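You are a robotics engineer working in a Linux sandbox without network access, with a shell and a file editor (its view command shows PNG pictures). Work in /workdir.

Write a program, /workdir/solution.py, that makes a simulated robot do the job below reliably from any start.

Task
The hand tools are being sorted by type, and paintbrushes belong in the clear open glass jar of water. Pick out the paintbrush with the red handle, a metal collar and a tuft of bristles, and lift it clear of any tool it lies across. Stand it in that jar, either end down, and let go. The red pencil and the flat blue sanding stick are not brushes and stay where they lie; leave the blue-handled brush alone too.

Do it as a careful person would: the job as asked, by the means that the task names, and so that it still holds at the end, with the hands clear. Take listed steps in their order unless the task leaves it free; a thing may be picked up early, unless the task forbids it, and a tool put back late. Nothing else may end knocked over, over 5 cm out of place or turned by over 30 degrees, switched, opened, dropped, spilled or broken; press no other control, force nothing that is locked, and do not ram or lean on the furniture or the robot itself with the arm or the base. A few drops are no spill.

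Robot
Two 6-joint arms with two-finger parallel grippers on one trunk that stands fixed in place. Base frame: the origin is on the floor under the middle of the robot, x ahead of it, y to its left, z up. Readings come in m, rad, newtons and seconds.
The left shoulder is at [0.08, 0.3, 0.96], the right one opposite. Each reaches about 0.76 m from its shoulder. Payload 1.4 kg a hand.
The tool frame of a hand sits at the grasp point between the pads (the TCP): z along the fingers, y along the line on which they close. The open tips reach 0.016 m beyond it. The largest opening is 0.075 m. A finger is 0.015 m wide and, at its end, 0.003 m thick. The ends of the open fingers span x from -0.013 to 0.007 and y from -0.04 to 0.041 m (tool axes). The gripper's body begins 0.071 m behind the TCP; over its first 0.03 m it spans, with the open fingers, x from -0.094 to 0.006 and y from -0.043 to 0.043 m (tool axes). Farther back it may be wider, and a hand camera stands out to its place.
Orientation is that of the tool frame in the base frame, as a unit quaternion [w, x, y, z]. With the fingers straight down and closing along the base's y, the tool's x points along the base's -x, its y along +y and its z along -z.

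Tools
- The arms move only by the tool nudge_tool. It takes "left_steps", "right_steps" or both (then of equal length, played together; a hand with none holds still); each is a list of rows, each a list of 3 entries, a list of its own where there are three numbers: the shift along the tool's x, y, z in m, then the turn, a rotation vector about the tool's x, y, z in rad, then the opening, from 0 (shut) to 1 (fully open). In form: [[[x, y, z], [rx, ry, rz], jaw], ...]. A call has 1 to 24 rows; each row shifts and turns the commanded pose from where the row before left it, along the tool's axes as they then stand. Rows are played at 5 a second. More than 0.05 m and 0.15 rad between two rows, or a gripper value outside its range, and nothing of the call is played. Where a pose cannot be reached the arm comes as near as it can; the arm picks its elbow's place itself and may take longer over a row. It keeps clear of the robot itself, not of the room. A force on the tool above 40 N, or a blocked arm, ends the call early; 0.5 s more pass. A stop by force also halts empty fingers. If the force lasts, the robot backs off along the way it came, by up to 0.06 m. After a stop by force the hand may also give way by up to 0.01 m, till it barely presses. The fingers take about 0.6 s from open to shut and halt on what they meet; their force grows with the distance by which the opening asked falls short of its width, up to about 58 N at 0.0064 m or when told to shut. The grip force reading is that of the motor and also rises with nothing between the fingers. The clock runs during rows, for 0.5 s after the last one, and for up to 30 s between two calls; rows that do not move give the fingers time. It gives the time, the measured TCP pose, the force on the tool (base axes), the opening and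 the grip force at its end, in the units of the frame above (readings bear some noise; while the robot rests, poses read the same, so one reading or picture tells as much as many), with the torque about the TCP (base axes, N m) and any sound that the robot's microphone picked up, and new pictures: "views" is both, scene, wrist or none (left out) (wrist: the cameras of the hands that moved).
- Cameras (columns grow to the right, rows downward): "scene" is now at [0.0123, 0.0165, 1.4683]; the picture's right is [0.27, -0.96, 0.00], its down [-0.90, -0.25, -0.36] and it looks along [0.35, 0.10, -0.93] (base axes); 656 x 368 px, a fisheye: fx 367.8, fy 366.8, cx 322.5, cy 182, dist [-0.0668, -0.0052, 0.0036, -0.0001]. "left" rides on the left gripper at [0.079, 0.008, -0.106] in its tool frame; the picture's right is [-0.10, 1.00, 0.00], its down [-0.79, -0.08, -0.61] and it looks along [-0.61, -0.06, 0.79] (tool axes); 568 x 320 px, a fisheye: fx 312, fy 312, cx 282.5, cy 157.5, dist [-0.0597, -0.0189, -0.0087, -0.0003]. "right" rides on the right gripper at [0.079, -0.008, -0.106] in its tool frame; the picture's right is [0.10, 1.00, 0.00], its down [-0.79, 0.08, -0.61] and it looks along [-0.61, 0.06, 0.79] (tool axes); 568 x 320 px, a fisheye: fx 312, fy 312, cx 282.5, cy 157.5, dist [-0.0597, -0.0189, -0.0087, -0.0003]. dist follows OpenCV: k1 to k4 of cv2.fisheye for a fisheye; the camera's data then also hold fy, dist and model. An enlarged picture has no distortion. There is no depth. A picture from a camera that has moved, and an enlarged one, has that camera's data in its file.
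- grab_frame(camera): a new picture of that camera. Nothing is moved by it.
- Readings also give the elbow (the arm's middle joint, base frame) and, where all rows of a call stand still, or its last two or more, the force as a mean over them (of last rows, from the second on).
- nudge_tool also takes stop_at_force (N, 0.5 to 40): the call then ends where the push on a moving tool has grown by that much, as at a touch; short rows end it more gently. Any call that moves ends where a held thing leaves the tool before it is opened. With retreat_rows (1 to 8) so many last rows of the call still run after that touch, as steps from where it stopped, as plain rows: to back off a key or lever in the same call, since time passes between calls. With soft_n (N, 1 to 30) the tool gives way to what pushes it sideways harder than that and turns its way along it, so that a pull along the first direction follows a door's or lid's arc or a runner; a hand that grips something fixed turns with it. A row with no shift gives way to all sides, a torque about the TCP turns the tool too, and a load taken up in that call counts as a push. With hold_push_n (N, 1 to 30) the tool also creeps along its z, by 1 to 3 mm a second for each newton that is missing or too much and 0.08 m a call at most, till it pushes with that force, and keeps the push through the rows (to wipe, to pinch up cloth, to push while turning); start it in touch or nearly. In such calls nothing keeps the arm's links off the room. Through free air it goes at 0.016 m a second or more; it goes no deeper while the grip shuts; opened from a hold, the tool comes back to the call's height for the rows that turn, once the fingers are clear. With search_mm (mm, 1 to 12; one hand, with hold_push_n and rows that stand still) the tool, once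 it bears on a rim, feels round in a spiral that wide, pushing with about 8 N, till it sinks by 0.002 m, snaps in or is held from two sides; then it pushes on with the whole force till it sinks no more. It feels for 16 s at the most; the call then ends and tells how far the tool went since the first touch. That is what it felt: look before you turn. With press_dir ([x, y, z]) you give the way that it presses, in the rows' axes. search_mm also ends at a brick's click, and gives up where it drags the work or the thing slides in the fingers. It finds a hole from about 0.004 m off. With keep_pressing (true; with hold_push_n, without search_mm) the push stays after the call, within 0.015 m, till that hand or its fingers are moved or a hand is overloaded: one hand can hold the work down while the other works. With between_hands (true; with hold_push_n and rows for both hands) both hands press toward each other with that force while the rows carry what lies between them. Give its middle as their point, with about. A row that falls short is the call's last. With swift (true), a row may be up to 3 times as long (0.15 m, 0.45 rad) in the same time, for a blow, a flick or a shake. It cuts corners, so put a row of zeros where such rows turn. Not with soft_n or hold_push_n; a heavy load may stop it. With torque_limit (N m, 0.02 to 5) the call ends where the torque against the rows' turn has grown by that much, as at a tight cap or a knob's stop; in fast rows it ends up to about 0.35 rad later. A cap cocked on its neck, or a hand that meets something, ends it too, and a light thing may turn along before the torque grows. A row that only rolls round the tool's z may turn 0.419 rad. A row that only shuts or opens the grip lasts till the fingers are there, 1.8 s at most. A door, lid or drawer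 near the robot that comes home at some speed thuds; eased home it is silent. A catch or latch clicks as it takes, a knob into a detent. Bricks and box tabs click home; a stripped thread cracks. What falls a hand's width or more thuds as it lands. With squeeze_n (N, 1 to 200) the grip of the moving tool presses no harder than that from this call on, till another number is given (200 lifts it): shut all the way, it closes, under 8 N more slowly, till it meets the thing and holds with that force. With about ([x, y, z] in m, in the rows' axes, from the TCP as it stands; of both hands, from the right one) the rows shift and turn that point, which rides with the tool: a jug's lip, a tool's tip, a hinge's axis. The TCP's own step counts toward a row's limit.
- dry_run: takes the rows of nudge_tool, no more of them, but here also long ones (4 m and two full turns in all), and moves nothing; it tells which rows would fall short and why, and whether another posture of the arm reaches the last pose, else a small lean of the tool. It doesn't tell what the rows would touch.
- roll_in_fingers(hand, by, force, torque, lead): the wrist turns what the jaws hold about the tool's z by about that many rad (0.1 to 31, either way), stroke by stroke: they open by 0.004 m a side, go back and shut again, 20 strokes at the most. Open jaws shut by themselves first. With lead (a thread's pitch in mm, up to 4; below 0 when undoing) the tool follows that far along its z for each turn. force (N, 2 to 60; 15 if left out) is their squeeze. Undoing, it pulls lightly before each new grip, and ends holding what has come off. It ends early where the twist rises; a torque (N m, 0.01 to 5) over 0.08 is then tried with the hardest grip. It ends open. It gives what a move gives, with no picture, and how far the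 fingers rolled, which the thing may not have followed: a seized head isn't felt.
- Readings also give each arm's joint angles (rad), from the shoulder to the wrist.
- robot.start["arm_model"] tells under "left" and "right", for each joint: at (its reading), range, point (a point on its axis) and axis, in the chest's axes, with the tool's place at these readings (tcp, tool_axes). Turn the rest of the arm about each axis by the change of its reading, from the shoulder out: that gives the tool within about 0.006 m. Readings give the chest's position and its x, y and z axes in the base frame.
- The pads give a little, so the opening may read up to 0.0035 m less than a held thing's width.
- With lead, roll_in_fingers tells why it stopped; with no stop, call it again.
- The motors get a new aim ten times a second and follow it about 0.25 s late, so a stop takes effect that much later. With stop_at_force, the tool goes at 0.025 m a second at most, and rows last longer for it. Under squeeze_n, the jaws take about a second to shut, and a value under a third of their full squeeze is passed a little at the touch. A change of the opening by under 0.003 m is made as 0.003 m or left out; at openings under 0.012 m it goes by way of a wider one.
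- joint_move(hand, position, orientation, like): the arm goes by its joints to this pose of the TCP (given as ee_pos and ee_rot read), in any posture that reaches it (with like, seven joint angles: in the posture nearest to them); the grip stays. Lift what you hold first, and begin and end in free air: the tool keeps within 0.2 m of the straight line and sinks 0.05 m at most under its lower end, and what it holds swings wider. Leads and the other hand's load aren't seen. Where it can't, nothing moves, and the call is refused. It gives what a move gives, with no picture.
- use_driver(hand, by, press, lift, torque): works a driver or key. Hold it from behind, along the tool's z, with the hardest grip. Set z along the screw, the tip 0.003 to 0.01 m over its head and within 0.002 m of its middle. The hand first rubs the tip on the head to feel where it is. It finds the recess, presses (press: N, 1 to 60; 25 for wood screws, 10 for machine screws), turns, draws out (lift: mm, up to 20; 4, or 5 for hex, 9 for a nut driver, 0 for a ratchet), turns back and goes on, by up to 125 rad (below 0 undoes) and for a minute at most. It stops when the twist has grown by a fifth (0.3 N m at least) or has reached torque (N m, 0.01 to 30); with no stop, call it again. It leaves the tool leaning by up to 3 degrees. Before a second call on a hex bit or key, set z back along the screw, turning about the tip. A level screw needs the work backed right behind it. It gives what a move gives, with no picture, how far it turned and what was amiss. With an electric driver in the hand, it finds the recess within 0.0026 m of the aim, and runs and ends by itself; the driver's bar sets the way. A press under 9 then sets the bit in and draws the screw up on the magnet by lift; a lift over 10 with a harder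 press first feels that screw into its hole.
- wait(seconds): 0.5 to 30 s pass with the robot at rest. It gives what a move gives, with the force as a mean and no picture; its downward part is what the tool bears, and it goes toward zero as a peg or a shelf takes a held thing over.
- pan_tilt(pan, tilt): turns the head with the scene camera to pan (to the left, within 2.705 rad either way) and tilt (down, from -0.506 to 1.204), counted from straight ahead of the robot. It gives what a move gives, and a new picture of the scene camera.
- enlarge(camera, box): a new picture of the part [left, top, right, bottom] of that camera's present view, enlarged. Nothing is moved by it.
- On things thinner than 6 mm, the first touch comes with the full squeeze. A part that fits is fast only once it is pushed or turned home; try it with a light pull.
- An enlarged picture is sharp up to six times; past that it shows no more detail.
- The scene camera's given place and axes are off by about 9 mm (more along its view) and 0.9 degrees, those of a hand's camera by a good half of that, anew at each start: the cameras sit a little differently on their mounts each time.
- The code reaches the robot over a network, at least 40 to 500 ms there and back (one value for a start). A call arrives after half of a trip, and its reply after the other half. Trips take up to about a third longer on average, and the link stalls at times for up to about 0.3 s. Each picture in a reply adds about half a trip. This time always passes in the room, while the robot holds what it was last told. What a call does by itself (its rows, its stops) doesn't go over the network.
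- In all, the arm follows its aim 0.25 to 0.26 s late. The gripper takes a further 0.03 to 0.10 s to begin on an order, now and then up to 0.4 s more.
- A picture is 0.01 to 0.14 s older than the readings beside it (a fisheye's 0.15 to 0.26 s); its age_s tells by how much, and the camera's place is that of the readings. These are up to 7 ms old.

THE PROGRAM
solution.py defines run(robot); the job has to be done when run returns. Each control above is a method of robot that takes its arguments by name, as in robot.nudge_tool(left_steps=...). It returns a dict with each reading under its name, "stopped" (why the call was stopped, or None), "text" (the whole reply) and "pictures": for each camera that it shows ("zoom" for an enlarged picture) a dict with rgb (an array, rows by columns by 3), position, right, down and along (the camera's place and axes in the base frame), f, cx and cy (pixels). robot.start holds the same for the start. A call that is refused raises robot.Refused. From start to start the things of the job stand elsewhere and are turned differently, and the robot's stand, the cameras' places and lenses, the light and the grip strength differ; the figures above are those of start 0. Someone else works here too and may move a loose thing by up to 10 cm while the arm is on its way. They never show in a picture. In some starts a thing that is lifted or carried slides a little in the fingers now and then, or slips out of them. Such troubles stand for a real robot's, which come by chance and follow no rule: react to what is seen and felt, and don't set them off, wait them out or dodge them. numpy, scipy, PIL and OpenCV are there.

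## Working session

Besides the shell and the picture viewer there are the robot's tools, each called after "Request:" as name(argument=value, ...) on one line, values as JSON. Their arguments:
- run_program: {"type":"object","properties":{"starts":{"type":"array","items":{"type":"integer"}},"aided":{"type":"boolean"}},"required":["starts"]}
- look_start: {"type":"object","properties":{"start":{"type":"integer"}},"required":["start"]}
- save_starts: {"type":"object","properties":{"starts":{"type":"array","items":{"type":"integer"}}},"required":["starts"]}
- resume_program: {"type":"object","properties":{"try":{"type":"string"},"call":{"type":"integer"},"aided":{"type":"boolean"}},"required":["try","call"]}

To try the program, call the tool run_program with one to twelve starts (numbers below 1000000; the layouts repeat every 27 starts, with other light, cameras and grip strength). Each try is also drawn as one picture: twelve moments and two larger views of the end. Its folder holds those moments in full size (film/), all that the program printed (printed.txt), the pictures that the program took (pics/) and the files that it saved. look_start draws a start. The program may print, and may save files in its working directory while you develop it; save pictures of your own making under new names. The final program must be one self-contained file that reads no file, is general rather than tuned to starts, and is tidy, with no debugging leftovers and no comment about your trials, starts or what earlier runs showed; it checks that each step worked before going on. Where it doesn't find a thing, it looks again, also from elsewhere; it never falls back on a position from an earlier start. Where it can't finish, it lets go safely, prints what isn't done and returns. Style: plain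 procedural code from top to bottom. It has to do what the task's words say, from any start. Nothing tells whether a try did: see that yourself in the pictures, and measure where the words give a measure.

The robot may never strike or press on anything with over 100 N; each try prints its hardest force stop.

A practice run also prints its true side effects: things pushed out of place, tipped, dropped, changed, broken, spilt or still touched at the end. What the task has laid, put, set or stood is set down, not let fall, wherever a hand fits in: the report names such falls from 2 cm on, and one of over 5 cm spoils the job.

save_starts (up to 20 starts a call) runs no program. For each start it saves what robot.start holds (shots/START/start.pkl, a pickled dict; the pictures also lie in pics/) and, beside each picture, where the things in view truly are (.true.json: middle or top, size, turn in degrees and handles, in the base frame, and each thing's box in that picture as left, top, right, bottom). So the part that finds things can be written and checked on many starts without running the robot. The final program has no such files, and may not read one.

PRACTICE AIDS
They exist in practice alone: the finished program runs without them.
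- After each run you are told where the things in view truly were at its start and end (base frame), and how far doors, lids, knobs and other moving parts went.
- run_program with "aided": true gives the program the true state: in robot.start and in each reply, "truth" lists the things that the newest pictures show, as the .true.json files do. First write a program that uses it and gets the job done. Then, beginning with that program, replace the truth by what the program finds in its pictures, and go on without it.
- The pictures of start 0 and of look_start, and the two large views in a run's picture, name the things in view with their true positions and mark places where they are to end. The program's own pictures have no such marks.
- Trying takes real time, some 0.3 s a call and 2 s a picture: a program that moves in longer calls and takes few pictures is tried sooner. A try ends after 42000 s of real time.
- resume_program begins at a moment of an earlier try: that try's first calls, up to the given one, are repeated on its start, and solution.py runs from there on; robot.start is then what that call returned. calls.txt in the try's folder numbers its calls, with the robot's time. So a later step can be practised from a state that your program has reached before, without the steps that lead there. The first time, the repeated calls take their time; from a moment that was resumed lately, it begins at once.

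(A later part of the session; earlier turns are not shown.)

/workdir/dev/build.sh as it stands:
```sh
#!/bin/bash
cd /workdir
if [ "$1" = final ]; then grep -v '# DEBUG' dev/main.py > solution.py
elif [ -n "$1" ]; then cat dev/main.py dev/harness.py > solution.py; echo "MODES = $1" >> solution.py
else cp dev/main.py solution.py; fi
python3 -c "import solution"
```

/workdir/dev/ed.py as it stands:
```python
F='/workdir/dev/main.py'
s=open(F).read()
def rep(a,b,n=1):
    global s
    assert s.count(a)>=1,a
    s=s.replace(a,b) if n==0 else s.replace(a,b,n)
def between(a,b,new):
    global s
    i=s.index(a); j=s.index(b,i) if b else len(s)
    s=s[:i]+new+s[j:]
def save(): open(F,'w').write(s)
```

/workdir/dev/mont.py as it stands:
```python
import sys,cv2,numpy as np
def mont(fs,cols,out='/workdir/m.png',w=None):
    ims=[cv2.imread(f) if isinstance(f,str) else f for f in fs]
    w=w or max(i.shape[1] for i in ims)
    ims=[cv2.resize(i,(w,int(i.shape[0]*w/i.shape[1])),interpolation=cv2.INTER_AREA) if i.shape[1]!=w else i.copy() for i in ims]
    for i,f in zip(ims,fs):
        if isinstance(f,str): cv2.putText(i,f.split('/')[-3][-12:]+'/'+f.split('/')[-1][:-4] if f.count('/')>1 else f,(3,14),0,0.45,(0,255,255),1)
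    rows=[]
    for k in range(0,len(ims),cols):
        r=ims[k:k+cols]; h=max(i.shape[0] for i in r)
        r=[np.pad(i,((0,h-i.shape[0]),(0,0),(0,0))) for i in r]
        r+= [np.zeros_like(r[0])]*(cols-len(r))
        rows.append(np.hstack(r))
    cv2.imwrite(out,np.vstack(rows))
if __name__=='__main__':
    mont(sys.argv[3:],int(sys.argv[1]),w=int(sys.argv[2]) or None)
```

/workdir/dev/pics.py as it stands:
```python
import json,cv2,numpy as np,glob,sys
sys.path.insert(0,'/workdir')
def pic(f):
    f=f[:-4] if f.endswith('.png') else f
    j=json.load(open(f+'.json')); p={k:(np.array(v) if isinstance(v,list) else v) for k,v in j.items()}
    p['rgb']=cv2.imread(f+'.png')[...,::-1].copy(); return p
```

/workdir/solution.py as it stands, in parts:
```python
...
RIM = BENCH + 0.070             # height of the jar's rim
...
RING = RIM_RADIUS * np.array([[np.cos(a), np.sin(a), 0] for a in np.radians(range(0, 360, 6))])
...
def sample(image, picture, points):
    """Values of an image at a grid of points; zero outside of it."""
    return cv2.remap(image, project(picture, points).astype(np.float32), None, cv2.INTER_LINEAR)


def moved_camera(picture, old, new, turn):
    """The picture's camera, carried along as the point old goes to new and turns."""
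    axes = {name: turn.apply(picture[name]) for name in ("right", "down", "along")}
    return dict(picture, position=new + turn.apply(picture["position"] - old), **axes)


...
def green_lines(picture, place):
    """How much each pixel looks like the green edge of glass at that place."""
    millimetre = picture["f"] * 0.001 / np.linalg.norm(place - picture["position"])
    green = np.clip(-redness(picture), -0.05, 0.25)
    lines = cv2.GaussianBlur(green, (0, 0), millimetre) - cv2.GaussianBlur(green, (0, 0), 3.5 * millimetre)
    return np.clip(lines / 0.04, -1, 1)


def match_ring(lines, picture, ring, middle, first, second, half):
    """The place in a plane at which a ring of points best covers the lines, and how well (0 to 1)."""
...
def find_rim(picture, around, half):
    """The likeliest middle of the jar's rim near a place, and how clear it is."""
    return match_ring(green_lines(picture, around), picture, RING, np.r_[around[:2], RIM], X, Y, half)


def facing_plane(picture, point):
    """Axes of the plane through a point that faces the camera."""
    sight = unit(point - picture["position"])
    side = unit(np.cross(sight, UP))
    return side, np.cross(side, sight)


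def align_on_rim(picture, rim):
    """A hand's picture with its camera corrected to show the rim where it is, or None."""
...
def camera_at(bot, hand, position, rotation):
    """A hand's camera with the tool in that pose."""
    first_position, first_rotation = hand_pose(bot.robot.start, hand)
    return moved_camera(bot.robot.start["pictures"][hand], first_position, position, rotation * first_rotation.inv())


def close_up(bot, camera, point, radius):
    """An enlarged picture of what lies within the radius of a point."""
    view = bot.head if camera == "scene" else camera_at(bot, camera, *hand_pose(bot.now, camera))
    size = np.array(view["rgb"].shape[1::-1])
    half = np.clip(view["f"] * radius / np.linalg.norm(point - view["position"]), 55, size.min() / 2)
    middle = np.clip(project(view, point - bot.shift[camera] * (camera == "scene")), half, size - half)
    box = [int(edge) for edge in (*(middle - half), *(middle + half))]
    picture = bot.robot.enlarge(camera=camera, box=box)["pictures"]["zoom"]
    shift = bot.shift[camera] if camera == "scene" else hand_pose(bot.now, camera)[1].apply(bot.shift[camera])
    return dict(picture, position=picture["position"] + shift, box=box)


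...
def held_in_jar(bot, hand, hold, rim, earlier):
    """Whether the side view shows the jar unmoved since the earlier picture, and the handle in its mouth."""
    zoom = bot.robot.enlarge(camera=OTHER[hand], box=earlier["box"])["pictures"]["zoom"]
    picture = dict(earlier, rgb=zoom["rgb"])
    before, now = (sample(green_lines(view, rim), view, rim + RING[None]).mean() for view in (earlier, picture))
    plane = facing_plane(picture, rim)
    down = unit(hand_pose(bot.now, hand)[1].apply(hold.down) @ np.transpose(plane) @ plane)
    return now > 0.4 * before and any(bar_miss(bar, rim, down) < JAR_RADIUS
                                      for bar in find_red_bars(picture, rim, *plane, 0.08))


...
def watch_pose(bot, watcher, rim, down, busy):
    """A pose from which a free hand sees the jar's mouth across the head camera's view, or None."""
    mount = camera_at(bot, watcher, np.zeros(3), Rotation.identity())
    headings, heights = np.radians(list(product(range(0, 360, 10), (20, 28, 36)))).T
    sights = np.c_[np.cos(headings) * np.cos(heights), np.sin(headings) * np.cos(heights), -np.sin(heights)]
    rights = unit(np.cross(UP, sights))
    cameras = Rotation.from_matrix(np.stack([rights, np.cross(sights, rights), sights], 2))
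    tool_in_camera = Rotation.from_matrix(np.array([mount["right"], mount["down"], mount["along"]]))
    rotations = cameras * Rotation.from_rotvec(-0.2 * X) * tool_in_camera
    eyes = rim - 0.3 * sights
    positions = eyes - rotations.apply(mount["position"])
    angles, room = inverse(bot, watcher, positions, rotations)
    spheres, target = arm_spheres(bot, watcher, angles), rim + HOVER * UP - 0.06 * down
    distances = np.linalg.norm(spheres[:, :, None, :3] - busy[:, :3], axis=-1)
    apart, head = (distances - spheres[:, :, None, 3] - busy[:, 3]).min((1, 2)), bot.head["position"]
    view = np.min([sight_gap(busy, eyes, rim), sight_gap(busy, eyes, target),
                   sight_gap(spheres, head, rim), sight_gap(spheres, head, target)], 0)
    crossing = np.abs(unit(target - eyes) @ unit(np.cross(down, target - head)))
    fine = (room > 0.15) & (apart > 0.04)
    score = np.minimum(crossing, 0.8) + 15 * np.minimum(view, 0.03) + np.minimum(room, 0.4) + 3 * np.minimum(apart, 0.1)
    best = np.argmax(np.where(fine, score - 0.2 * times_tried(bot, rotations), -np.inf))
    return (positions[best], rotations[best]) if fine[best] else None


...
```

View /workdir/runs/019_start1009/film.png

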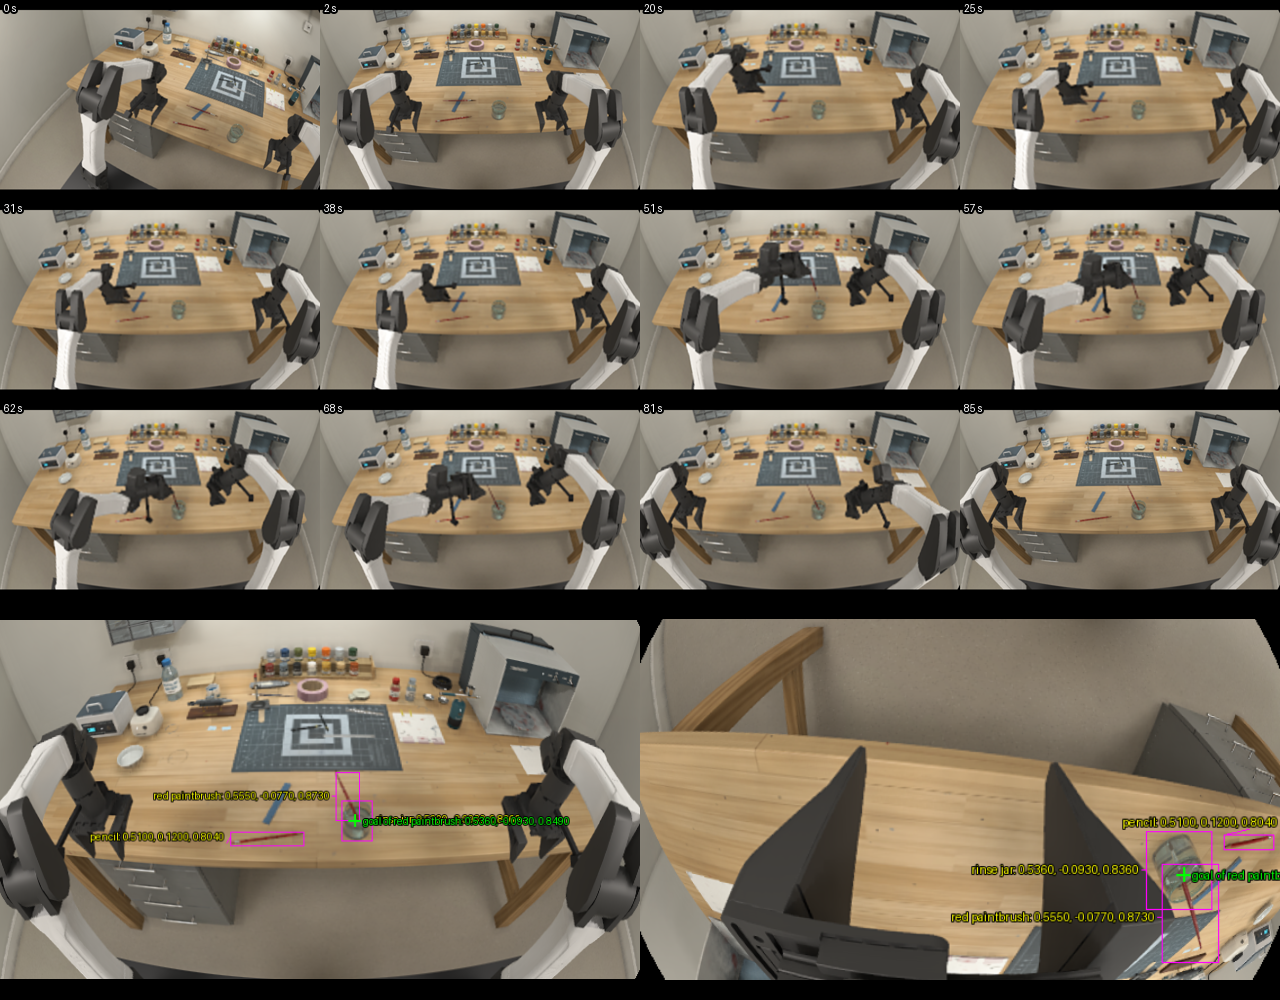

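```bash
cd /workdir; ls runs/019_start1002/film; ls runs/019_start1002/pics | tail -12
```

```text
00_0s.png
01_1s.png
02_10s.png
03_25s.png
04_31s.png
05_37s.png
06_43s.png
07_48s.png
08_54s.png
09_70s.png
10_77s.png
11_77s.png
046_zoom.json
046_zoom.png
048_zoom.json
048_zoom.png
056_zoom.json
056_zoom.png
057_zoom.json
057_zoom.png
058_zoom.json
058_zoom.png
060_zoom.json
060_zoom.png
```

Request:
run_program(starts=[270013,270014,270015,540016,540017,540018,810019,810020,810021,27022,27023,27024])

```text
start 270013: the program ran to its end; ended at 71 s after 51 calls; force stops 0; side effects: none; picture: runs/020_start270013/film.png
truly, at the start (base frame, m): red paintbrush middle [0.62, 0.098, 0.809], turned -90.0 degrees; rinse jar middle [0.685, -0.021, 0.836], turned -43.0 degrees; pencil middle [0.51, 0.12, 0.804], turned -80.0 degrees; sanding stick middle [0.62, 0.1, 0.803], turned -20.0 degrees
truly, at the end (base frame, m): red paintbrush middle [0.694, 0.002, 0.873], turned -107.0 degrees; rinse jar middle [0.685, -0.021, 0.836], turned -43.0 degrees; pencil middle [0.51, 0.12, 0.804], turned -80.0 degrees
truly, parts that move: tweezers leg turns from 4 (shut) to 0 (open) degrees: 4.2 at the start, 4.2 to 4.2 on the way, 4.2 at the end; holder arm turns from -100 (shut) to 100 (open) degrees: 0 at the start, 0 to 0 on the way, 0 at the end
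The red brush stands in the jar.

start 270014: the program ran to its end; ended at 77 s after 49 calls; force stops 0; side effects: none; picture: runs/020_start270014/film.png
truly, at the start (base frame, m): red paintbrush middle [0.57, 0.098, 0.809], turned -90.0 degrees; rinse jar middle [0.594, -0.176, 0.836], turned -103.0 degrees; pencil middle [0.46, 0.12, 0.804], turned -80.0 degrees; sanding stick middle [0.57, 0.1, 0.803], turned -20.0 degrees; lilac tape piece middle [0.812, -0.281, 0.807], its own corners [[0.79, -0.264, 0.813], [0.791, -0.3, 0.812], [0.836, -0.298, 0.806], [0.834, -0.262, 0.806]], 100% lying open; lilac tape piece middle [0.813, -0.33, 0.807], its own corners [[0.793, -0.31, 0.812], [0.79, -0.346, 0.813], [0.835, -0.35, 0.806], [0.837, -0.314, 0.806]], 100% lying open; lilac tape piece middle [0.811, -0.378, 0.807], its own corners [[0.789, -0.361, 0.813], [0.79, -0.397, 0.813], [0.835, -0.395, 0.806], [0.833, -0.359, 0.806]], 100% lying open
truly, at the end (base frame, m): red paintbrush middle [0.607, -0.156, 0.873], turned -117.0 degrees; rinse jar middle [0.594, -0.176, 0.836], turned -103.0 degrees; pencil middle [0.46, 0.12, 0.804], turned -80.0 degrees; sanding stick middle [0.57, 0.1, 0.803], turned -20.0 degrees
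truly, parts that move: holder arm turns from -100 (shut) to 100 (open) degrees: 0 at the start, 0 to 0 on the way, 0 at the end; tweezers leg turns from 4 (shut) to 0 (open) degrees: 4.2 at the start, 4.2 to 4.2 on the way, 4.2 at the end; airbrush power button slides from 0 (shut) to 2 (open) mm: -0 at the start, -0 to -0 on the way, -0 at the end; airbrush trigger slides from 0 (shut) to 4 (open) mm: -0 at the start, -0 to -0 on the way, -0 at the end
The red brush stands in the jar.

start 270015: the program ran to its end; ended at 78 s after 51 calls; force stops 0; side effects: none; picture: runs/020_start270015/film.png
truly, at the start (base frame, m): red paintbrush middle [0.62, 0.148, 0.809], turned -90.0 degrees; rinse jar middle [0.628, -0.044, 0.836], turned 12.0 degrees; pencil middle [0.51, 0.17, 0.804], turned -80.0 degrees; sanding stick middle [0.62, 0.15, 0.803], turned -20.0 degrees
truly, at the end (base frame, m): red paintbrush middle [0.638, -0.022, 0.873], turned -115.0 degrees; rinse jar middle [0.628, -0.044, 0.836], turned 12.0 degrees; pencil middle [0.51, 0.17, 0.804], turned -80.0 degrees; sanding stick middle [0.616, 0.151, 0.803], turned -20.0 degrees
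truly, parts that move: airbrush power button slides from 0 (shut) to 2 (open) mm: -0 at the start, -0 to -0 on the way, -0 at the end; tweezers leg turns from 4 (shut) to 0 (open) degrees: 4.2 at the start, 4.2 to 4.2 on the way, 4.2 at the end
The red brush stands in the jar.

start 540016: the program ran to its end; ended at 77 s after 55 calls; force stops 0; side effects: none; picture: runs/020_start540016/film.png
truly, at the start (base frame, m): red paintbrush middle [0.62, 0.098, 0.809], turned -90.0 degrees; rinse jar middle [0.521, -0.148, 0.836], turned 0.0 degrees; pencil middle [0.51, 0.12, 0.804], turned -80.0 degrees; sanding stick middle [0.62, 0.1, 0.803], turned -20.0 degrees
truly, at the end (base frame, m): red paintbrush middle [0.534, -0.128, 0.873], turned -124.0 degrees; rinse jar middle [0.521, -0.148, 0.836], turned 0.0 degrees; pencil middle [0.51, 0.12, 0.804], turned -80.0 degrees
The red brush stands in the jar.

start 540017: the program ran to its end; ended at 127 s after 79 calls; force stops 0; side effects: none; picture: runs/020_start540017/film.png
truly, at the start (base frame, m): red paintbrush middle [0.57, 0.048, 0.809], turned -90.0 degrees; rinse jar middle [0.525, -0.174, 0.836], turned 27.0 degrees; pencil middle [0.46, 0.07, 0.804], turned -80.0 degrees; sanding stick middle [0.57, 0.05, 0.803], turned -20.0 degrees; lilac tape piece middle [0.812, -0.331, 0.807], its own corners [[0.79, -0.314, 0.813], [0.791, -0.35, 0.812], [0.836, -0.348, 0.806], [0.834, -0.312, 0.806]], 100% lying open; lilac tape piece middle [0.813, -0.38, 0.807], its own corners [[0.793, -0.36, 0.812], [0.79, -0.396, 0.813], [0.835, -0.4, 0.806], [0.837, -0.364, 0.806]], 100% lying open; lilac tape piece middle [0.811, -0.428, 0.807], its own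 corners [[0.789, -0.411, 0.813], [0.79, -0.447, 0.813], [0.835, -0.445, 0.806], [0.833, -0.409, 0.806]], 100% lying open; white dish middle [0.755, 0.55, 0.812], turned -90.0 degrees
truly, at the end (base frame, m): red paintbrush middle [0.54, -0.155, 0.873], turned -129.0 degrees; rinse jar middle [0.525, -0.174, 0.836], turned 27.0 degrees; pencil middle [0.46, 0.07, 0.804], turned -80.0 degrees
truly, parts that move: holder arm turns from -100 (shut) to 100 (open) degrees: 0 at the start, 0 to 0 on the way, 0 at the end; tweezers leg turns from 4 (shut) to 0 (open) degrees: 4.2 at the start, 4.2 to 4.2 on the way, 4.2 at the end
The handle isn't between the fingers.
The red brush stands in the jar.

start 540018: the program ran to its end; ended at 84 s after 51 calls; force stops 0; side effects: none; picture: runs/020_start540018/film.png
truly, at the start (base frame, m): red paintbrush middle [0.62, 0.098, 0.809], turned -90.0 degrees; rinse jar middle [0.586, -0.053, 0.836], turned 107.0 degrees; pencil middle [0.51, 0.12, 0.804], turned -80.0 degrees; sanding stick middle [0.62, 0.1, 0.803], turned -20.0 degrees
truly, at the end (base frame, m): red paintbrush middle [0.6, -0.034, 0.873], turned -126.0 degrees; rinse jar middle [0.586, -0.053, 0.836], turned 107.0 degrees; pencil middle [0.51, 0.12, 0.804], turned -80.0 degrees
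truly, parts that move: tweezers leg turns from 4 (shut) to 0 (open) degrees: 4.2 at the start, 4.2 to 4.2 on the way, 4.2 at the end
The red brush stands in the jar.

start 810019: the program ran to its end; ended at 131 s after 68 calls; force stops 0; side effects: none; picture: runs/020_start810019/film.png
truly, at the start (base frame, m): red paintbrush middle [0.57, 0.148, 0.809], turned -90.0 degrees; rinse jar middle [0.56, -0.011, 0.836], turned -16.0 degrees; pencil middle [0.46, 0.17, 0.804], turned -80.0 degrees; sanding stick middle [0.57, 0.15, 0.803], turned -20.0 degrees; lilac tape piece middle [0.811, -0.328, 0.807], its own corners [[0.789, -0.311, 0.813], [0.79, -0.347, 0.813], [0.835, -0.345, 0.806], [0.833, -0.309, 0.806]], 100% lying open; lilac tape piece middle [0.813, -0.28, 0.807], its own corners [[0.793, -0.26, 0.812], [0.79, -0.296, 0.813], [0.835, -0.3, 0.806], [0.837, -0.264, 0.806]], 100% lying open; lilac tape piece middle [0.812, -0.231, 0.807], its own corners [[0.79, -0.214, 0.813], [0.791, -0.25, 0.812], [0.836, -0.248, 0.806], [0.834, -0.212, 0.806]], 100% lying open
truly, at the end (base frame, m): red paintbrush middle [0.573, 0.009, 0.873], turned -122.0 degrees; rinse jar middle [0.56, -0.011, 0.836], turned -16.0 degrees; pencil middle [0.46, 0.17, 0.804], turned -80.0 degrees; sanding stick middle [0.566, 0.15, 0.803], turned -20.0 degrees
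truly, parts that move: tweezers leg turns from 4 (shut) to 0 (open) degrees: 4.2 at the start, 4.2 to 4.2 on the way, 4.2 at the end; airbrush power button slides from 0 (shut) to 2 (open) mm: -0 at the start, -0 to -0 on the way, -0 at the end; airbrush trigger slides from 0 (shut) to 4 (open) mm: -0 at the start, -0 to -0 on the way, -0 at the end
The brush couldn't be guided into the jar; looking again.
The red brush stands in the jar.

start 810020: the program ran to its end; ended at 71 s after 52 calls; force stops 0; side effects: none; picture: runs/020_start810020/film.png
truly, at the start (base frame, m): red paintbrush middle [0.62, 0.148, 0.809], turned -90.0 degrees; rinse jar middle [0.523, -0.125, 0.836], turned 42.0 degrees; pencil middle [0.51, 0.17, 0.804], turned -80.0 degrees; sanding stick middle [0.62, 0.15, 0.803], turned -20.0 degrees
truly, at the end (base frame, m): red paintbrush middle [0.542, -0.11, 0.873], turned -148.0 degrees; rinse jar middle [0.523, -0.125, 0.836], turned 42.0 degrees; pencil middle [0.51, 0.17, 0.804], turned -80.0 degrees; sanding stick middle [0.62, 0.15, 0.803], turned -20.0 degrees
The red brush stands in the jar.

start 810021: the program ran to its end; ended at 79 s after 51 calls; force stops 0; side effects: none; picture: runs/020_start810021/film.png
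truly, at the start (base frame, m): red paintbrush middle [0.62, 0.098, 0.809], turned -90.0 degrees; rinse jar middle [0.526, -0.171, 0.836], turned 4.0 degrees; pencil middle [0.51, 0.12, 0.804], turned -80.0 degrees; sanding stick middle [0.62, 0.1, 0.803], turned -20.0 degrees
truly, at the end (base frame, m): red paintbrush middle [0.527, -0.147, 0.873], turned -98.0 degrees; rinse jar middle [0.526, -0.171, 0.836], turned 4.0 degrees; pencil middle [0.51, 0.12, 0.804], turned -80.0 degrees
The red brush stands in the jar.

start 27022: the program ran to its end; ended at 79 s after 55 calls; force stops 0; side effects: none; picture: runs/020_start27022/film.png
truly, at the start (base frame, m): red paintbrush middle [0.62, 0.098, 0.809], turned -90.0 degrees; rinse jar middle [0.625, -0.192, 0.836], turned -148.0 degrees; pencil middle [0.51, 0.12, 0.804], turned -80.0 degrees; sanding stick middle [0.62, 0.1, 0.803], turned -20.0 degrees
truly, at the end (base frame, m): red paintbrush middle [0.617, -0.169, 0.873], turned -70.0 degrees; rinse jar middle [0.625, -0.192, 0.836], turned -148.0 degrees; pencil middle [0.51, 0.12, 0.804], turned -80.0 degrees
truly, parts that move: airbrush trigger slides from 0 (shut) to 4 (open) mm: -0 at the start, -0 to -0 on the way, -0 at the end; tweezers leg turns from 4 (shut) to 0 (open) degrees: 4.2 at the start, 4.2 to 4.2 on the way, 4.2 at the end
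The red brush stands in the jar.

start 27023: the program ran to its end; ended at 73 s after 55 calls; force stops 0; side effects: none; picture: runs/020_start27023/film.png
truly, at the start (base frame, m): red paintbrush middle [0.62, 0.098, 0.809], turned -90.0 degrees; rinse jar middle [0.5, -0.055, 0.836], turned -17.0 degrees; pencil middle [0.51, 0.12, 0.804], turned -80.0 degrees; sanding stick middle [0.62, 0.1, 0.803], turned -20.0 degrees
truly, at the end (base frame, m): red paintbrush middle [0.52, -0.042, 0.873], turned -147.0 degrees; rinse jar middle [0.5, -0.055, 0.836], turned -17.0 degrees; pencil middle [0.51, 0.12, 0.804], turned -80.0 degrees
The red brush stands in the jar.

start 27024: the program ran to its end; ended at 76 s after 52 calls; force stops 0; side effects: none; picture: runs/020_start27024/film.png
truly, at the start (base frame, m): red paintbrush middle [0.62, 0.148, 0.809], turned -90.0 degrees; rinse jar middle [0.616, -0.04, 0.836], turned 74.0 degrees; pencil middle [0.51, 0.17, 0.804], turned -80.0 degrees; sanding stick middle [0.62, 0.15, 0.803], turned -20.0 degrees
truly, at the end (base frame, m): red paintbrush middle [0.633, -0.022, 0.873], turned -136.0 degrees; rinse jar middle [0.616, -0.04, 0.836], turned 74.0 degrees; pencil middle [0.51, 0.17, 0.804], turned -80.0 degrees; sanding stick middle [0.62, 0.15, 0.803], turned -20.0 degrees
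truly, parts that move: tweezers leg turns from 4 (shut) to 0 (open) degrees: 4.2 at the start, 4.2 to 4.2 on the way, 4.2 at the end
The red brush stands in the jar.
```

```bash
cd /workdir; cut -c1-100 runs/020_start540017/calls.txt | sed -n 1,34p | tr '\n' ';'; echo; ls runs/020_start540017/pics/*zoom.png | xargs -n1 basename | tr '\n' ' '; echo; cut -c1-100 runs/020_start810019/calls.txt | sed -n 18,70p | tr '\n' ';'; echo; ls runs/020_start810019/pics/*zoom.png | xargs -n1 basename| tr '\n' ' '
```

```text
1 1.5 s pan_tilt;2 1.9 s enlarge;3 2.3 s enlarge;4 2.9 s enlarge;5 3.4 s enlarge;6 9.9 s nudge_tool;7 11.9 s nudge_tool;8 14.1 s nudge_tool;9 19.4 s nudge_tool;10 21.1 s nudge_tool;11 21.3 s enlarge;12 22.9 s nudge_tool;13 23.2 s enlarge;14 24.6 s nudge_tool;15 25.5 s nudge_tool;16 26.5 s nudge_tool;17 27.4 s nudge_tool;18 27.7 s enlarge;19 28.9 s nudge_tool;20 32.0 s nudge_tool;21 33.8 s nudge_tool;22 34.0 s enlarge;23 35.6 s nudge_tool;24 38.3 s nudge_tool;25 43.9 s nudge_tool;26 45.1 s nudge_tool;27 45.4 s enlarge;28 45.9 s enlarge;29 46.2 s enlarge;30 46.6 s enlarge;31 47.2 s enlarge;32 57.3 s nudge_tool;33 58.5 s nudge_tool;34 60.0 s nudge_tool;
002_zoom.png 003_zoom.png 004_zoom.png 005_zoom.png 013_zoom.png 015_zoom.png 021_zoom.png 026_zoom.png 033_zoom.png 034_zoom.png 035_zoom.png 036_zoom.png 037_zoom.png 042_zoom.png 044_zoom.png 047_zoom.png 052_zoom.png 058_zoom.png 059_zoom.png 066_zoom.png 067_zoom.png 070_zoom.png 071_zoom.png 075_zoom.png 080_zoom.png 083_zoom.png 091_zoom.png 092_zoom.png 093_zoom.png 096_zoom.png 
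18 33.2 s nudge_tool;19 33.6 s enlarge;20 35.5 s nudge_tool;21 37.6 s nudge_tool;22 39.3 s nudge_tool;23 42.4 s nudge_tool;24 42.8 s enlarge;25 43.4 s enlarge;26 49.5 s nudge_tool;27 51.6 s nudge_tool;28 56.1 s nudge_tool;29 56.5 s enlarge;30 57.1 s enlarge;31 59.2 s nudge_tool;32 60.6 s nudge_tool;33 61.0 s enlarge;34 61.6 s enlarge;35 64.1 s nudge_tool;36 64.6 s enlarge;37 67.1 s nudge_tool;38 68.7 s nudge_tool;39 73.2 s nudge_tool;40 78.9 s nudge_tool;41 81.8 s nudge_tool;42 82.2 s enlarge;43 82.8 s enlarge;44 87.7 s nudge_tool;45 92.8 s nudge_tool;46 93.1 s enlarge;47 93.8 s enlarge;48 95.7 s nudge_tool;49 96.9 s nudge_tool;50 97.3 s enlarge;51 97.9 s enlarge;52 100.5 s nudge_tool;53 100.8 s enlarge;54 103.0 s nudge_tool;55 103.3 s enlarge;56 104.8 s nudge_tool;57 105.2 s enlarge;58 107.2 s nudge_tool;59 108.8 s nudge_tool;60 111.4 s nudge_tool;61 116.3 s nudge_tool;62 121.6 s nudge_tool;63 121.9 s enlarge;64 122.6 s enlarge;65 123.2 s enlarge;66 126.9 s nudge_tool;67 127.3 s enlarge;68 131.1 s nudge_tool;
002_zoom.png 003_zoom.png 004_zoom.png 005_zoom.png 013_zoom.png 015_zoom.png 018_zoom.png 023_zoom.png 029_zoom.png 031_zoom.png 037_zoom.png 038_zoom.png 041_zoom.png 042_zoom.png 045_zoom.png 054_zoom.png 055_zoom.png 060_zoom.png 061_zoom.png 064_zoom.png 065_zoom.png 068_zoom.png 070_zoom.png 073_zoom.png 081_zoom.png 082_zoom.png 084_zoom.png 086_zoom.png 
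```

```bash
cd /workdir; P=runs/020_start540017/pics; Q=runs/020_start810019/pics; python3 dev/mont.py 4 400 $P/015_zoom.png $P/021_zoom.png $P/026_zoom.png $P/052_zoom.png $Q/038_zoom.png $Q/041_zoom.png $Q/042_zoom.png $Q/045_zoom.png
```

```text
(no output)
```

View /workdir/m.png

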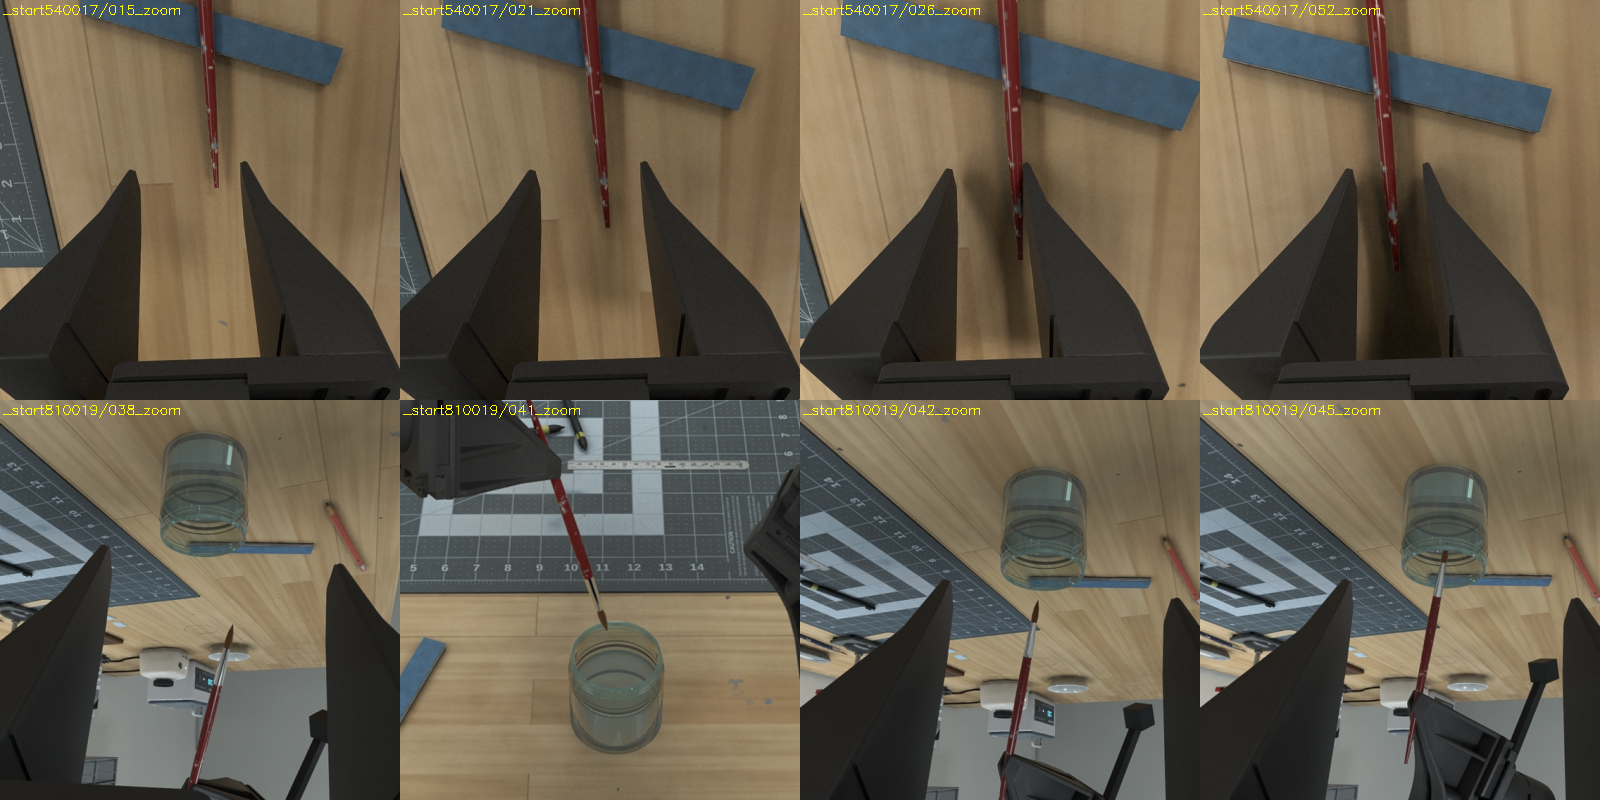

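```bash
cd /workdir/dev; cat > t12.py <<'E'
import sys, glob, numpy as np
sys.path.insert(0,'/workdir')
from solution import *
from pics import pic
for d in sorted(glob.glob('../runs/019*')+glob.glob('../runs/020*')):
    ps=[pic(f) for f in sorted(glob.glob(d+'/pics/*zoom.png'))]
    out=[]
    for i in range(2,len(ps)-1):
        a,b,h=ps[i],ps[i+1],ps[i-1]
        if h['position'][2]>1.3 and a['position'][2]<1.3 and b['position'][2]<1.3 and abs(a['f']-b['f'])<0.2 and abs(a['cx']-b['cx'])<0.2 and np.linalg.norm(a['position']-b['position'])<0.01:
            c=ps[1]; c=c['position']+c['along']*(RIM-c['position'][2])/c['along'][2]
            rim=find_rim(ps[1],c,0.1)[0]
            e=align_on_rim(a,rim)
            if e is None: continue
            pl=facing_plane(e,rim)
            old=lambda v: sample(green_lines(v,rim),v,rim+RING[None]).mean()
            new=lambda v,r=rim: match_ring(green_lines(v,r),v,RING,r,*pl,0.004)[1]
            j=i+1; o=[];n=[]
            while j<len(ps) and ps[j]['position'][2]<1.3 and abs(a['f']-ps[j]['f'])<0.2:
                v=dict(e,rgb=ps[j]['rgb']); o.append(old(v)/old(e)); n.append(new(v)/new(e)); j+=1
            v=dict(e,rgb=b['rgb'])
            fake=[max(new(v,rim+r*np.array([np.cos(t),np.sin(t),0]))/new(e) for t in np.arange(0,6.28,0.4)) for r in (0.02,0.03,0.05,0.08)]
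            fo=[max(sample(green_lines(v,rim),v,rim+r*np.array([np.cos(t),np.sin(t),0])+RING[None]).mean()/old(e) for t in np.arange(0,6.28,0.4)) for r in (0.02,0.03,0.05,0.08)]
            print(d[8:], 'cam moved %.4f'%np.linalg.norm(a['position']-b['position']), 'old',np.round(o,2),'new',np.round(n,2),'moved new',np.round(fake,2),'old',np.round(fo,2))
E
python3 t12.py
```

```text
019_start1000 cam moved 0.0001 old [0.92 0.82 0.82] new [0.92 0.86 0.9 ] moved new [0.55 0.3  0.32 0.16] old [0.09 0.09 0.27 0.18]
019_start1001 cam moved 0.0001 old [0.94 0.93 0.95] new [0.95 0.92 0.94] moved new [0.56 0.19 0.22 0.24] old [0.11 0.05 0.09 0.07]
019_start1002 cam moved 0.0002 old [0.89 0.81 0.83] new [0.94 0.89 0.86] moved new [0.4  0.4  0.38 0.24] old [0.16 0.17 0.18 0.12]
019_start1003 cam moved 0.0001 old [0.94 0.91 0.87] new [0.94 0.93 0.91] moved new [0.61 0.41 0.39 0.34] old [0.25 0.31 0.24 0.14]
019_start1004 cam moved 0.0001 old [0.87 0.88 0.84] new [0.84 0.87 0.83] moved new [0.43 0.3  0.27 0.18] old [0.21 0.13 0.05 0.13]
019_start1005 cam moved 0.0002 old [0.93 0.88 0.83] new [0.95 0.94 0.87] moved new [0.71 0.49 0.63 0.35] old [0.27 0.19 0.28 0.11]
019_start1006 cam moved 0.0002 old [1.   0.92 0.91] new [1.   0.92 0.94] moved new [0.49 0.33 0.38 0.28] old [0.32 0.21 0.27 0.18]
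019_start1007 cam moved 0.0002 old [0.86 0.83 0.85] new [0.88 0.84 0.87] moved new [0.45 0.4  0.35 0.23] old [0.22 0.14 0.27 0.08]
019_start1008 cam moved 0.0000 old [0.97 0.88 0.91] new [1.   0.93 0.95] moved new [0.48 0.29 0.49 0.22] old [0.2  0.14 0.35 0.24]
019_start1009 cam moved 0.0002 old [0.95 0.97 0.96] new [0.95 0.99 1.02] moved new [0.38 0.35 0.33 0.19] old [0.18 0.06 0.18 0.15]
019_start1010 cam moved 0.0001 old [0.91 0.9  0.91] new [0.92 0.9  0.93] moved new [0.44 0.32 0.38 0.15] old [0.15 0.07 0.35 0.04]
019_start1011 cam moved 0.0001 old [0.96 0.89 0.92] new [0.97 0.93 0.94] moved new [0.27 0.48 0.3  0.27] old [0.19 0.18 0.3  0.19]
020_start270013 cam moved 0.0001 old [0.96 0.93 0.94] new [0.95 0.92 0.91] moved new [0.52 0.2  0.22 0.21] old [0.15 0.07 0.08 0.07]
020_start270014 cam moved 0.0001 old [0.85 0.75 0.76] new [0.87 0.78 0.8 ] moved new [0.8  0.41 0.73 0.3 ] old [0.26 0.12 0.26 0.11]
020_start270015 cam moved 0.0002 old [0.86 0.82 0.89] new [0.91 0.85 0.91] moved new [0.57 0.43 0.41 0.23] old [0.35 0.38 0.18 0.05]
020_start27022 cam moved 0.0001 old [0.84 0.83 0.67] new [0.85 0.89 0.79] moved new [0.7  0.35 0.54 0.41] old [0.31 0.16 0.26 0.23]
020_start27023 cam moved 0.0001 old [0.94 0.88 0.84] new [0.94 0.9  0.84] moved new [0.43 0.32 0.31 0.21] old [0.19 0.09 0.25 0.12]
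020_start27024 cam moved 0.0005 old [0.89 0.85 0.9 ] new [0.91 0.86 0.93] moved new [0.44 0.23 0.24 0.18] old [0.12 0.14 0.18 0.11]
020_start540016 cam moved 0.0001 old [0.87 0.8  0.85] new [0.87 0.82 0.85] moved new [0.32 0.34 0.36 0.25] old [0.19 0.1  0.27 0.09]
020_start540017 cam moved 0.0002 old [0.83 0.76 0.78] new [0.88 0.82 0.85] moved new [0.9  0.44 0.42 0.46] old [0.23 0.2  0.34 0.21]
020_start540018 cam moved 0.0002 old [0.94 1.05 1.03] new [0.93 1.06 1.04] moved new [0.25 0.28 0.32 0.18] old [0.09 0.13 0.18 0.12]
020_start810019 cam moved 0.0010 old [0.11] new [0.92] moved new [0.49 0.27 0.29 0.19] old [0.1  0.19 0.19 0.1 ]
020_start810019 cam moved 0.0001 old [0.93 0.91 0.92] new [0.94 0.94 0.94] moved new [0.48 0.33 0.42 0.18] old [0.23 0.12 0.16 0.06]
020_start810020 cam moved 0.0001 old [0.98 0.95 0.94] new [1.   0.94 0.94] moved new [0.18 0.22 0.27 0.13] old [0.11 0.04 0.08 0.06]
020_start810021 cam moved 0.0001 old [0.88 0.83 0.79] new [0.96 0.9  0.89] moved new [0.94 0.64 0.55 0.45] old [0.33 0.26 0.52 0.16]
```

```bash
cd /workdir/dev; cat > t13.py <<'E'
import sys, glob, numpy as np
sys.path.insert(0,'/workdir')
from solution import *
from pics import pic
ax=lambda p: Rotation.from_matrix(np.c_[p['right'],p['down'],p['along']])
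for d in ['../runs/020_start810019','../runs/020_start27024','../runs/020_start27022','../runs/020_start270014']:
    ps=[pic(f) for f in sorted(glob.glob(d+'/pics/*zoom.png'))]
    for i in range(2,len(ps)-1):
        a,b,h=ps[i],ps[i+1],ps[i-1]
        if h['position'][2]>1.3 and a['position'][2]<1.3 and b['position'][2]<1.3 and abs(a['f']-b['f'])<0.2 and abs(a['cx']-b['cx'])<0.2 and np.linalg.norm(a['position']-b['position'])<0.01:
            c=ps[1]; c=c['position']+c['along']*(RIM-c['position'][2])/c['along'][2]
            rim=find_rim(ps[1],c,0.1)[0]
            e=align_on_rim(a,rim)
            old=lambda v: sample(green_lines(v,rim),v,rim+RING[None]).mean()
            j=i+1
            while j<len(ps) and ps[j]['position'][2]<1.3 and abs(a['f']-ps[j]['f'])<0.2:
                v=dict(e,rgb=ps[j]['rgb']); turn=ax(ps[j])*ax(a).inv()
                w=moved_camera(v,a['position'],ps[j]['position'],turn)
                print(d[8:], j, (ps[j]['position']-a['position']).round(4), np.degrees(turn.magnitude()).round(2), round(old(v)/old(e),2), round(old(w)/old(e),2)); j+=1
E
python3 t13.py
```

```text
020_start810019 14 [0.0009 0.0004 0.0002] 0.22 0.11 0.88
020_start810019 21 [0.0001 0.0001 0.    ] 0.02 0.93 0.93
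020_start810019 22 [0.0002 0.0002 0.    ] 0.04 0.91 0.9
020_start810019 23 [0.0002 0.0003 0.    ] 0.05 0.92 0.91
020_start27024 14 [0.0005 0.0001 0.    ] 0.06 0.89 0.88
020_start27024 15 [0.0006 0.0002 0.    ] 0.08 0.85 0.82
020_start27024 16 [0.0006 0.0002 0.0001] 0.09 0.9 0.86
020_start27022 14 [0.0001 0.0001 0.    ] 0.02 0.84 0.83
020_start27022 15 [0.0002 0.0001 0.    ] 0.04 0.83 0.83
020_start27022 16 [0.0003 0.0002 0.    ] 0.05 0.67 0.68
020_start270014 14 [0.0001 0.0001 0.    ] 0.03 0.85 0.86
020_start270014 15 [0.0002 0.0002 0.    ] 0.04 0.75 0.76
020_start270014 16 [0.0002 0.0002 0.    ] 0.05 0.76 0.78
```

```bash
cd /workdir/dev; cp ../solution.py solution_24of24.py; python3 - <<'E'
from ed import *
rep('''def moved_camera(picture, old, new, turn):''','''def camera_pose(picture):
    return picture["position"], Rotation.from_matrix(np.c_[picture["right"], picture["down"], picture["along"]])


def moved_camera(picture, old, new, turn):''')
rep('''    return dict(picture, position=picture["position"] + shift, box=box)''','''    return dict(picture, position=picture["position"] + shift, box=box, reported=camera_pose(picture))''')
rep('''    picture = dict(earlier, rgb=zoom["rgb"])
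''','''    (old, old_axes), (new, new_axes) = earlier["reported"], camera_pose(zoom)       # the watching arm may settle
    picture = moved_camera(dict(earlier, rgb=zoom["rgb"]), old, new, new_axes * old_axes.inv())
''')
rep('''    mount = camera_at(bot, watcher, np.zeros(3), Rotation.identity())
''','''    mount, mount_axes = camera_pose(camera_at(bot, watcher, np.zeros(3), Rotation.identity()))
''')
rep('''    tool_in_camera = Rotation.from_matrix(np.array([mount["right"], mount["down"], mount["along"]]))
    rotations = cameras * Rotation.from_rotvec(-0.2 * X) * tool_in_camera
''','''    rotations = cameras * Rotation.from_rotvec(-0.2 * X) * mount_axes.inv()
''')
rep('''rotations.apply(mount["position"])''','''rotations.apply(mount)''')
save()
E
cd ..; dev/build.sh final; awk 'length>120 {print FILENAME": "FNR": "length}' solution.py; diff dev/solution_24of24.py solution.py; grep -c "DEBUG" solution.py
```

```text
68a69,72
> def camera_pose(picture):
>     return picture["position"], Rotation.from_matrix(np.c_[picture["right"], picture["down"], picture["along"]])
> 
> 
420c424
<     return dict(picture, position=picture["position"] + shift, box=box)
---
>     return dict(picture, position=picture["position"] + shift, box=box, reported=camera_pose(picture))
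549c553,554
<     picture = dict(earlier, rgb=zoom["rgb"])
---
>     (old, old_axes), (new, new_axes) = earlier["reported"], camera_pose(zoom)       # the watching arm may settle
>     picture = moved_camera(dict(earlier, rgb=zoom["rgb"]), old, new, new_axes * old_axes.inv())
617c622
<     mount = camera_at(bot, watcher, np.zeros(3), Rotation.identity())
---
>     mount, mount_axes = camera_pose(camera_at(bot, watcher, np.zeros(3), Rotation.identity()))
622,623c627
<     tool_in_camera = Rotation.from_matrix(np.array([mount["right"], mount["down"], mount["along"]]))
<     rotations = cameras * Rotation.from_rotvec(-0.2 * X) * tool_in_camera
---
>     rotations = cameras * Rotation.from_rotvec(-0.2 * X) * mount_axes.inv()
625c629
<     positions = eyes - rotations.apply(mount["position"])
---
>     positions = eyes - rotations.apply(mount)
0
```

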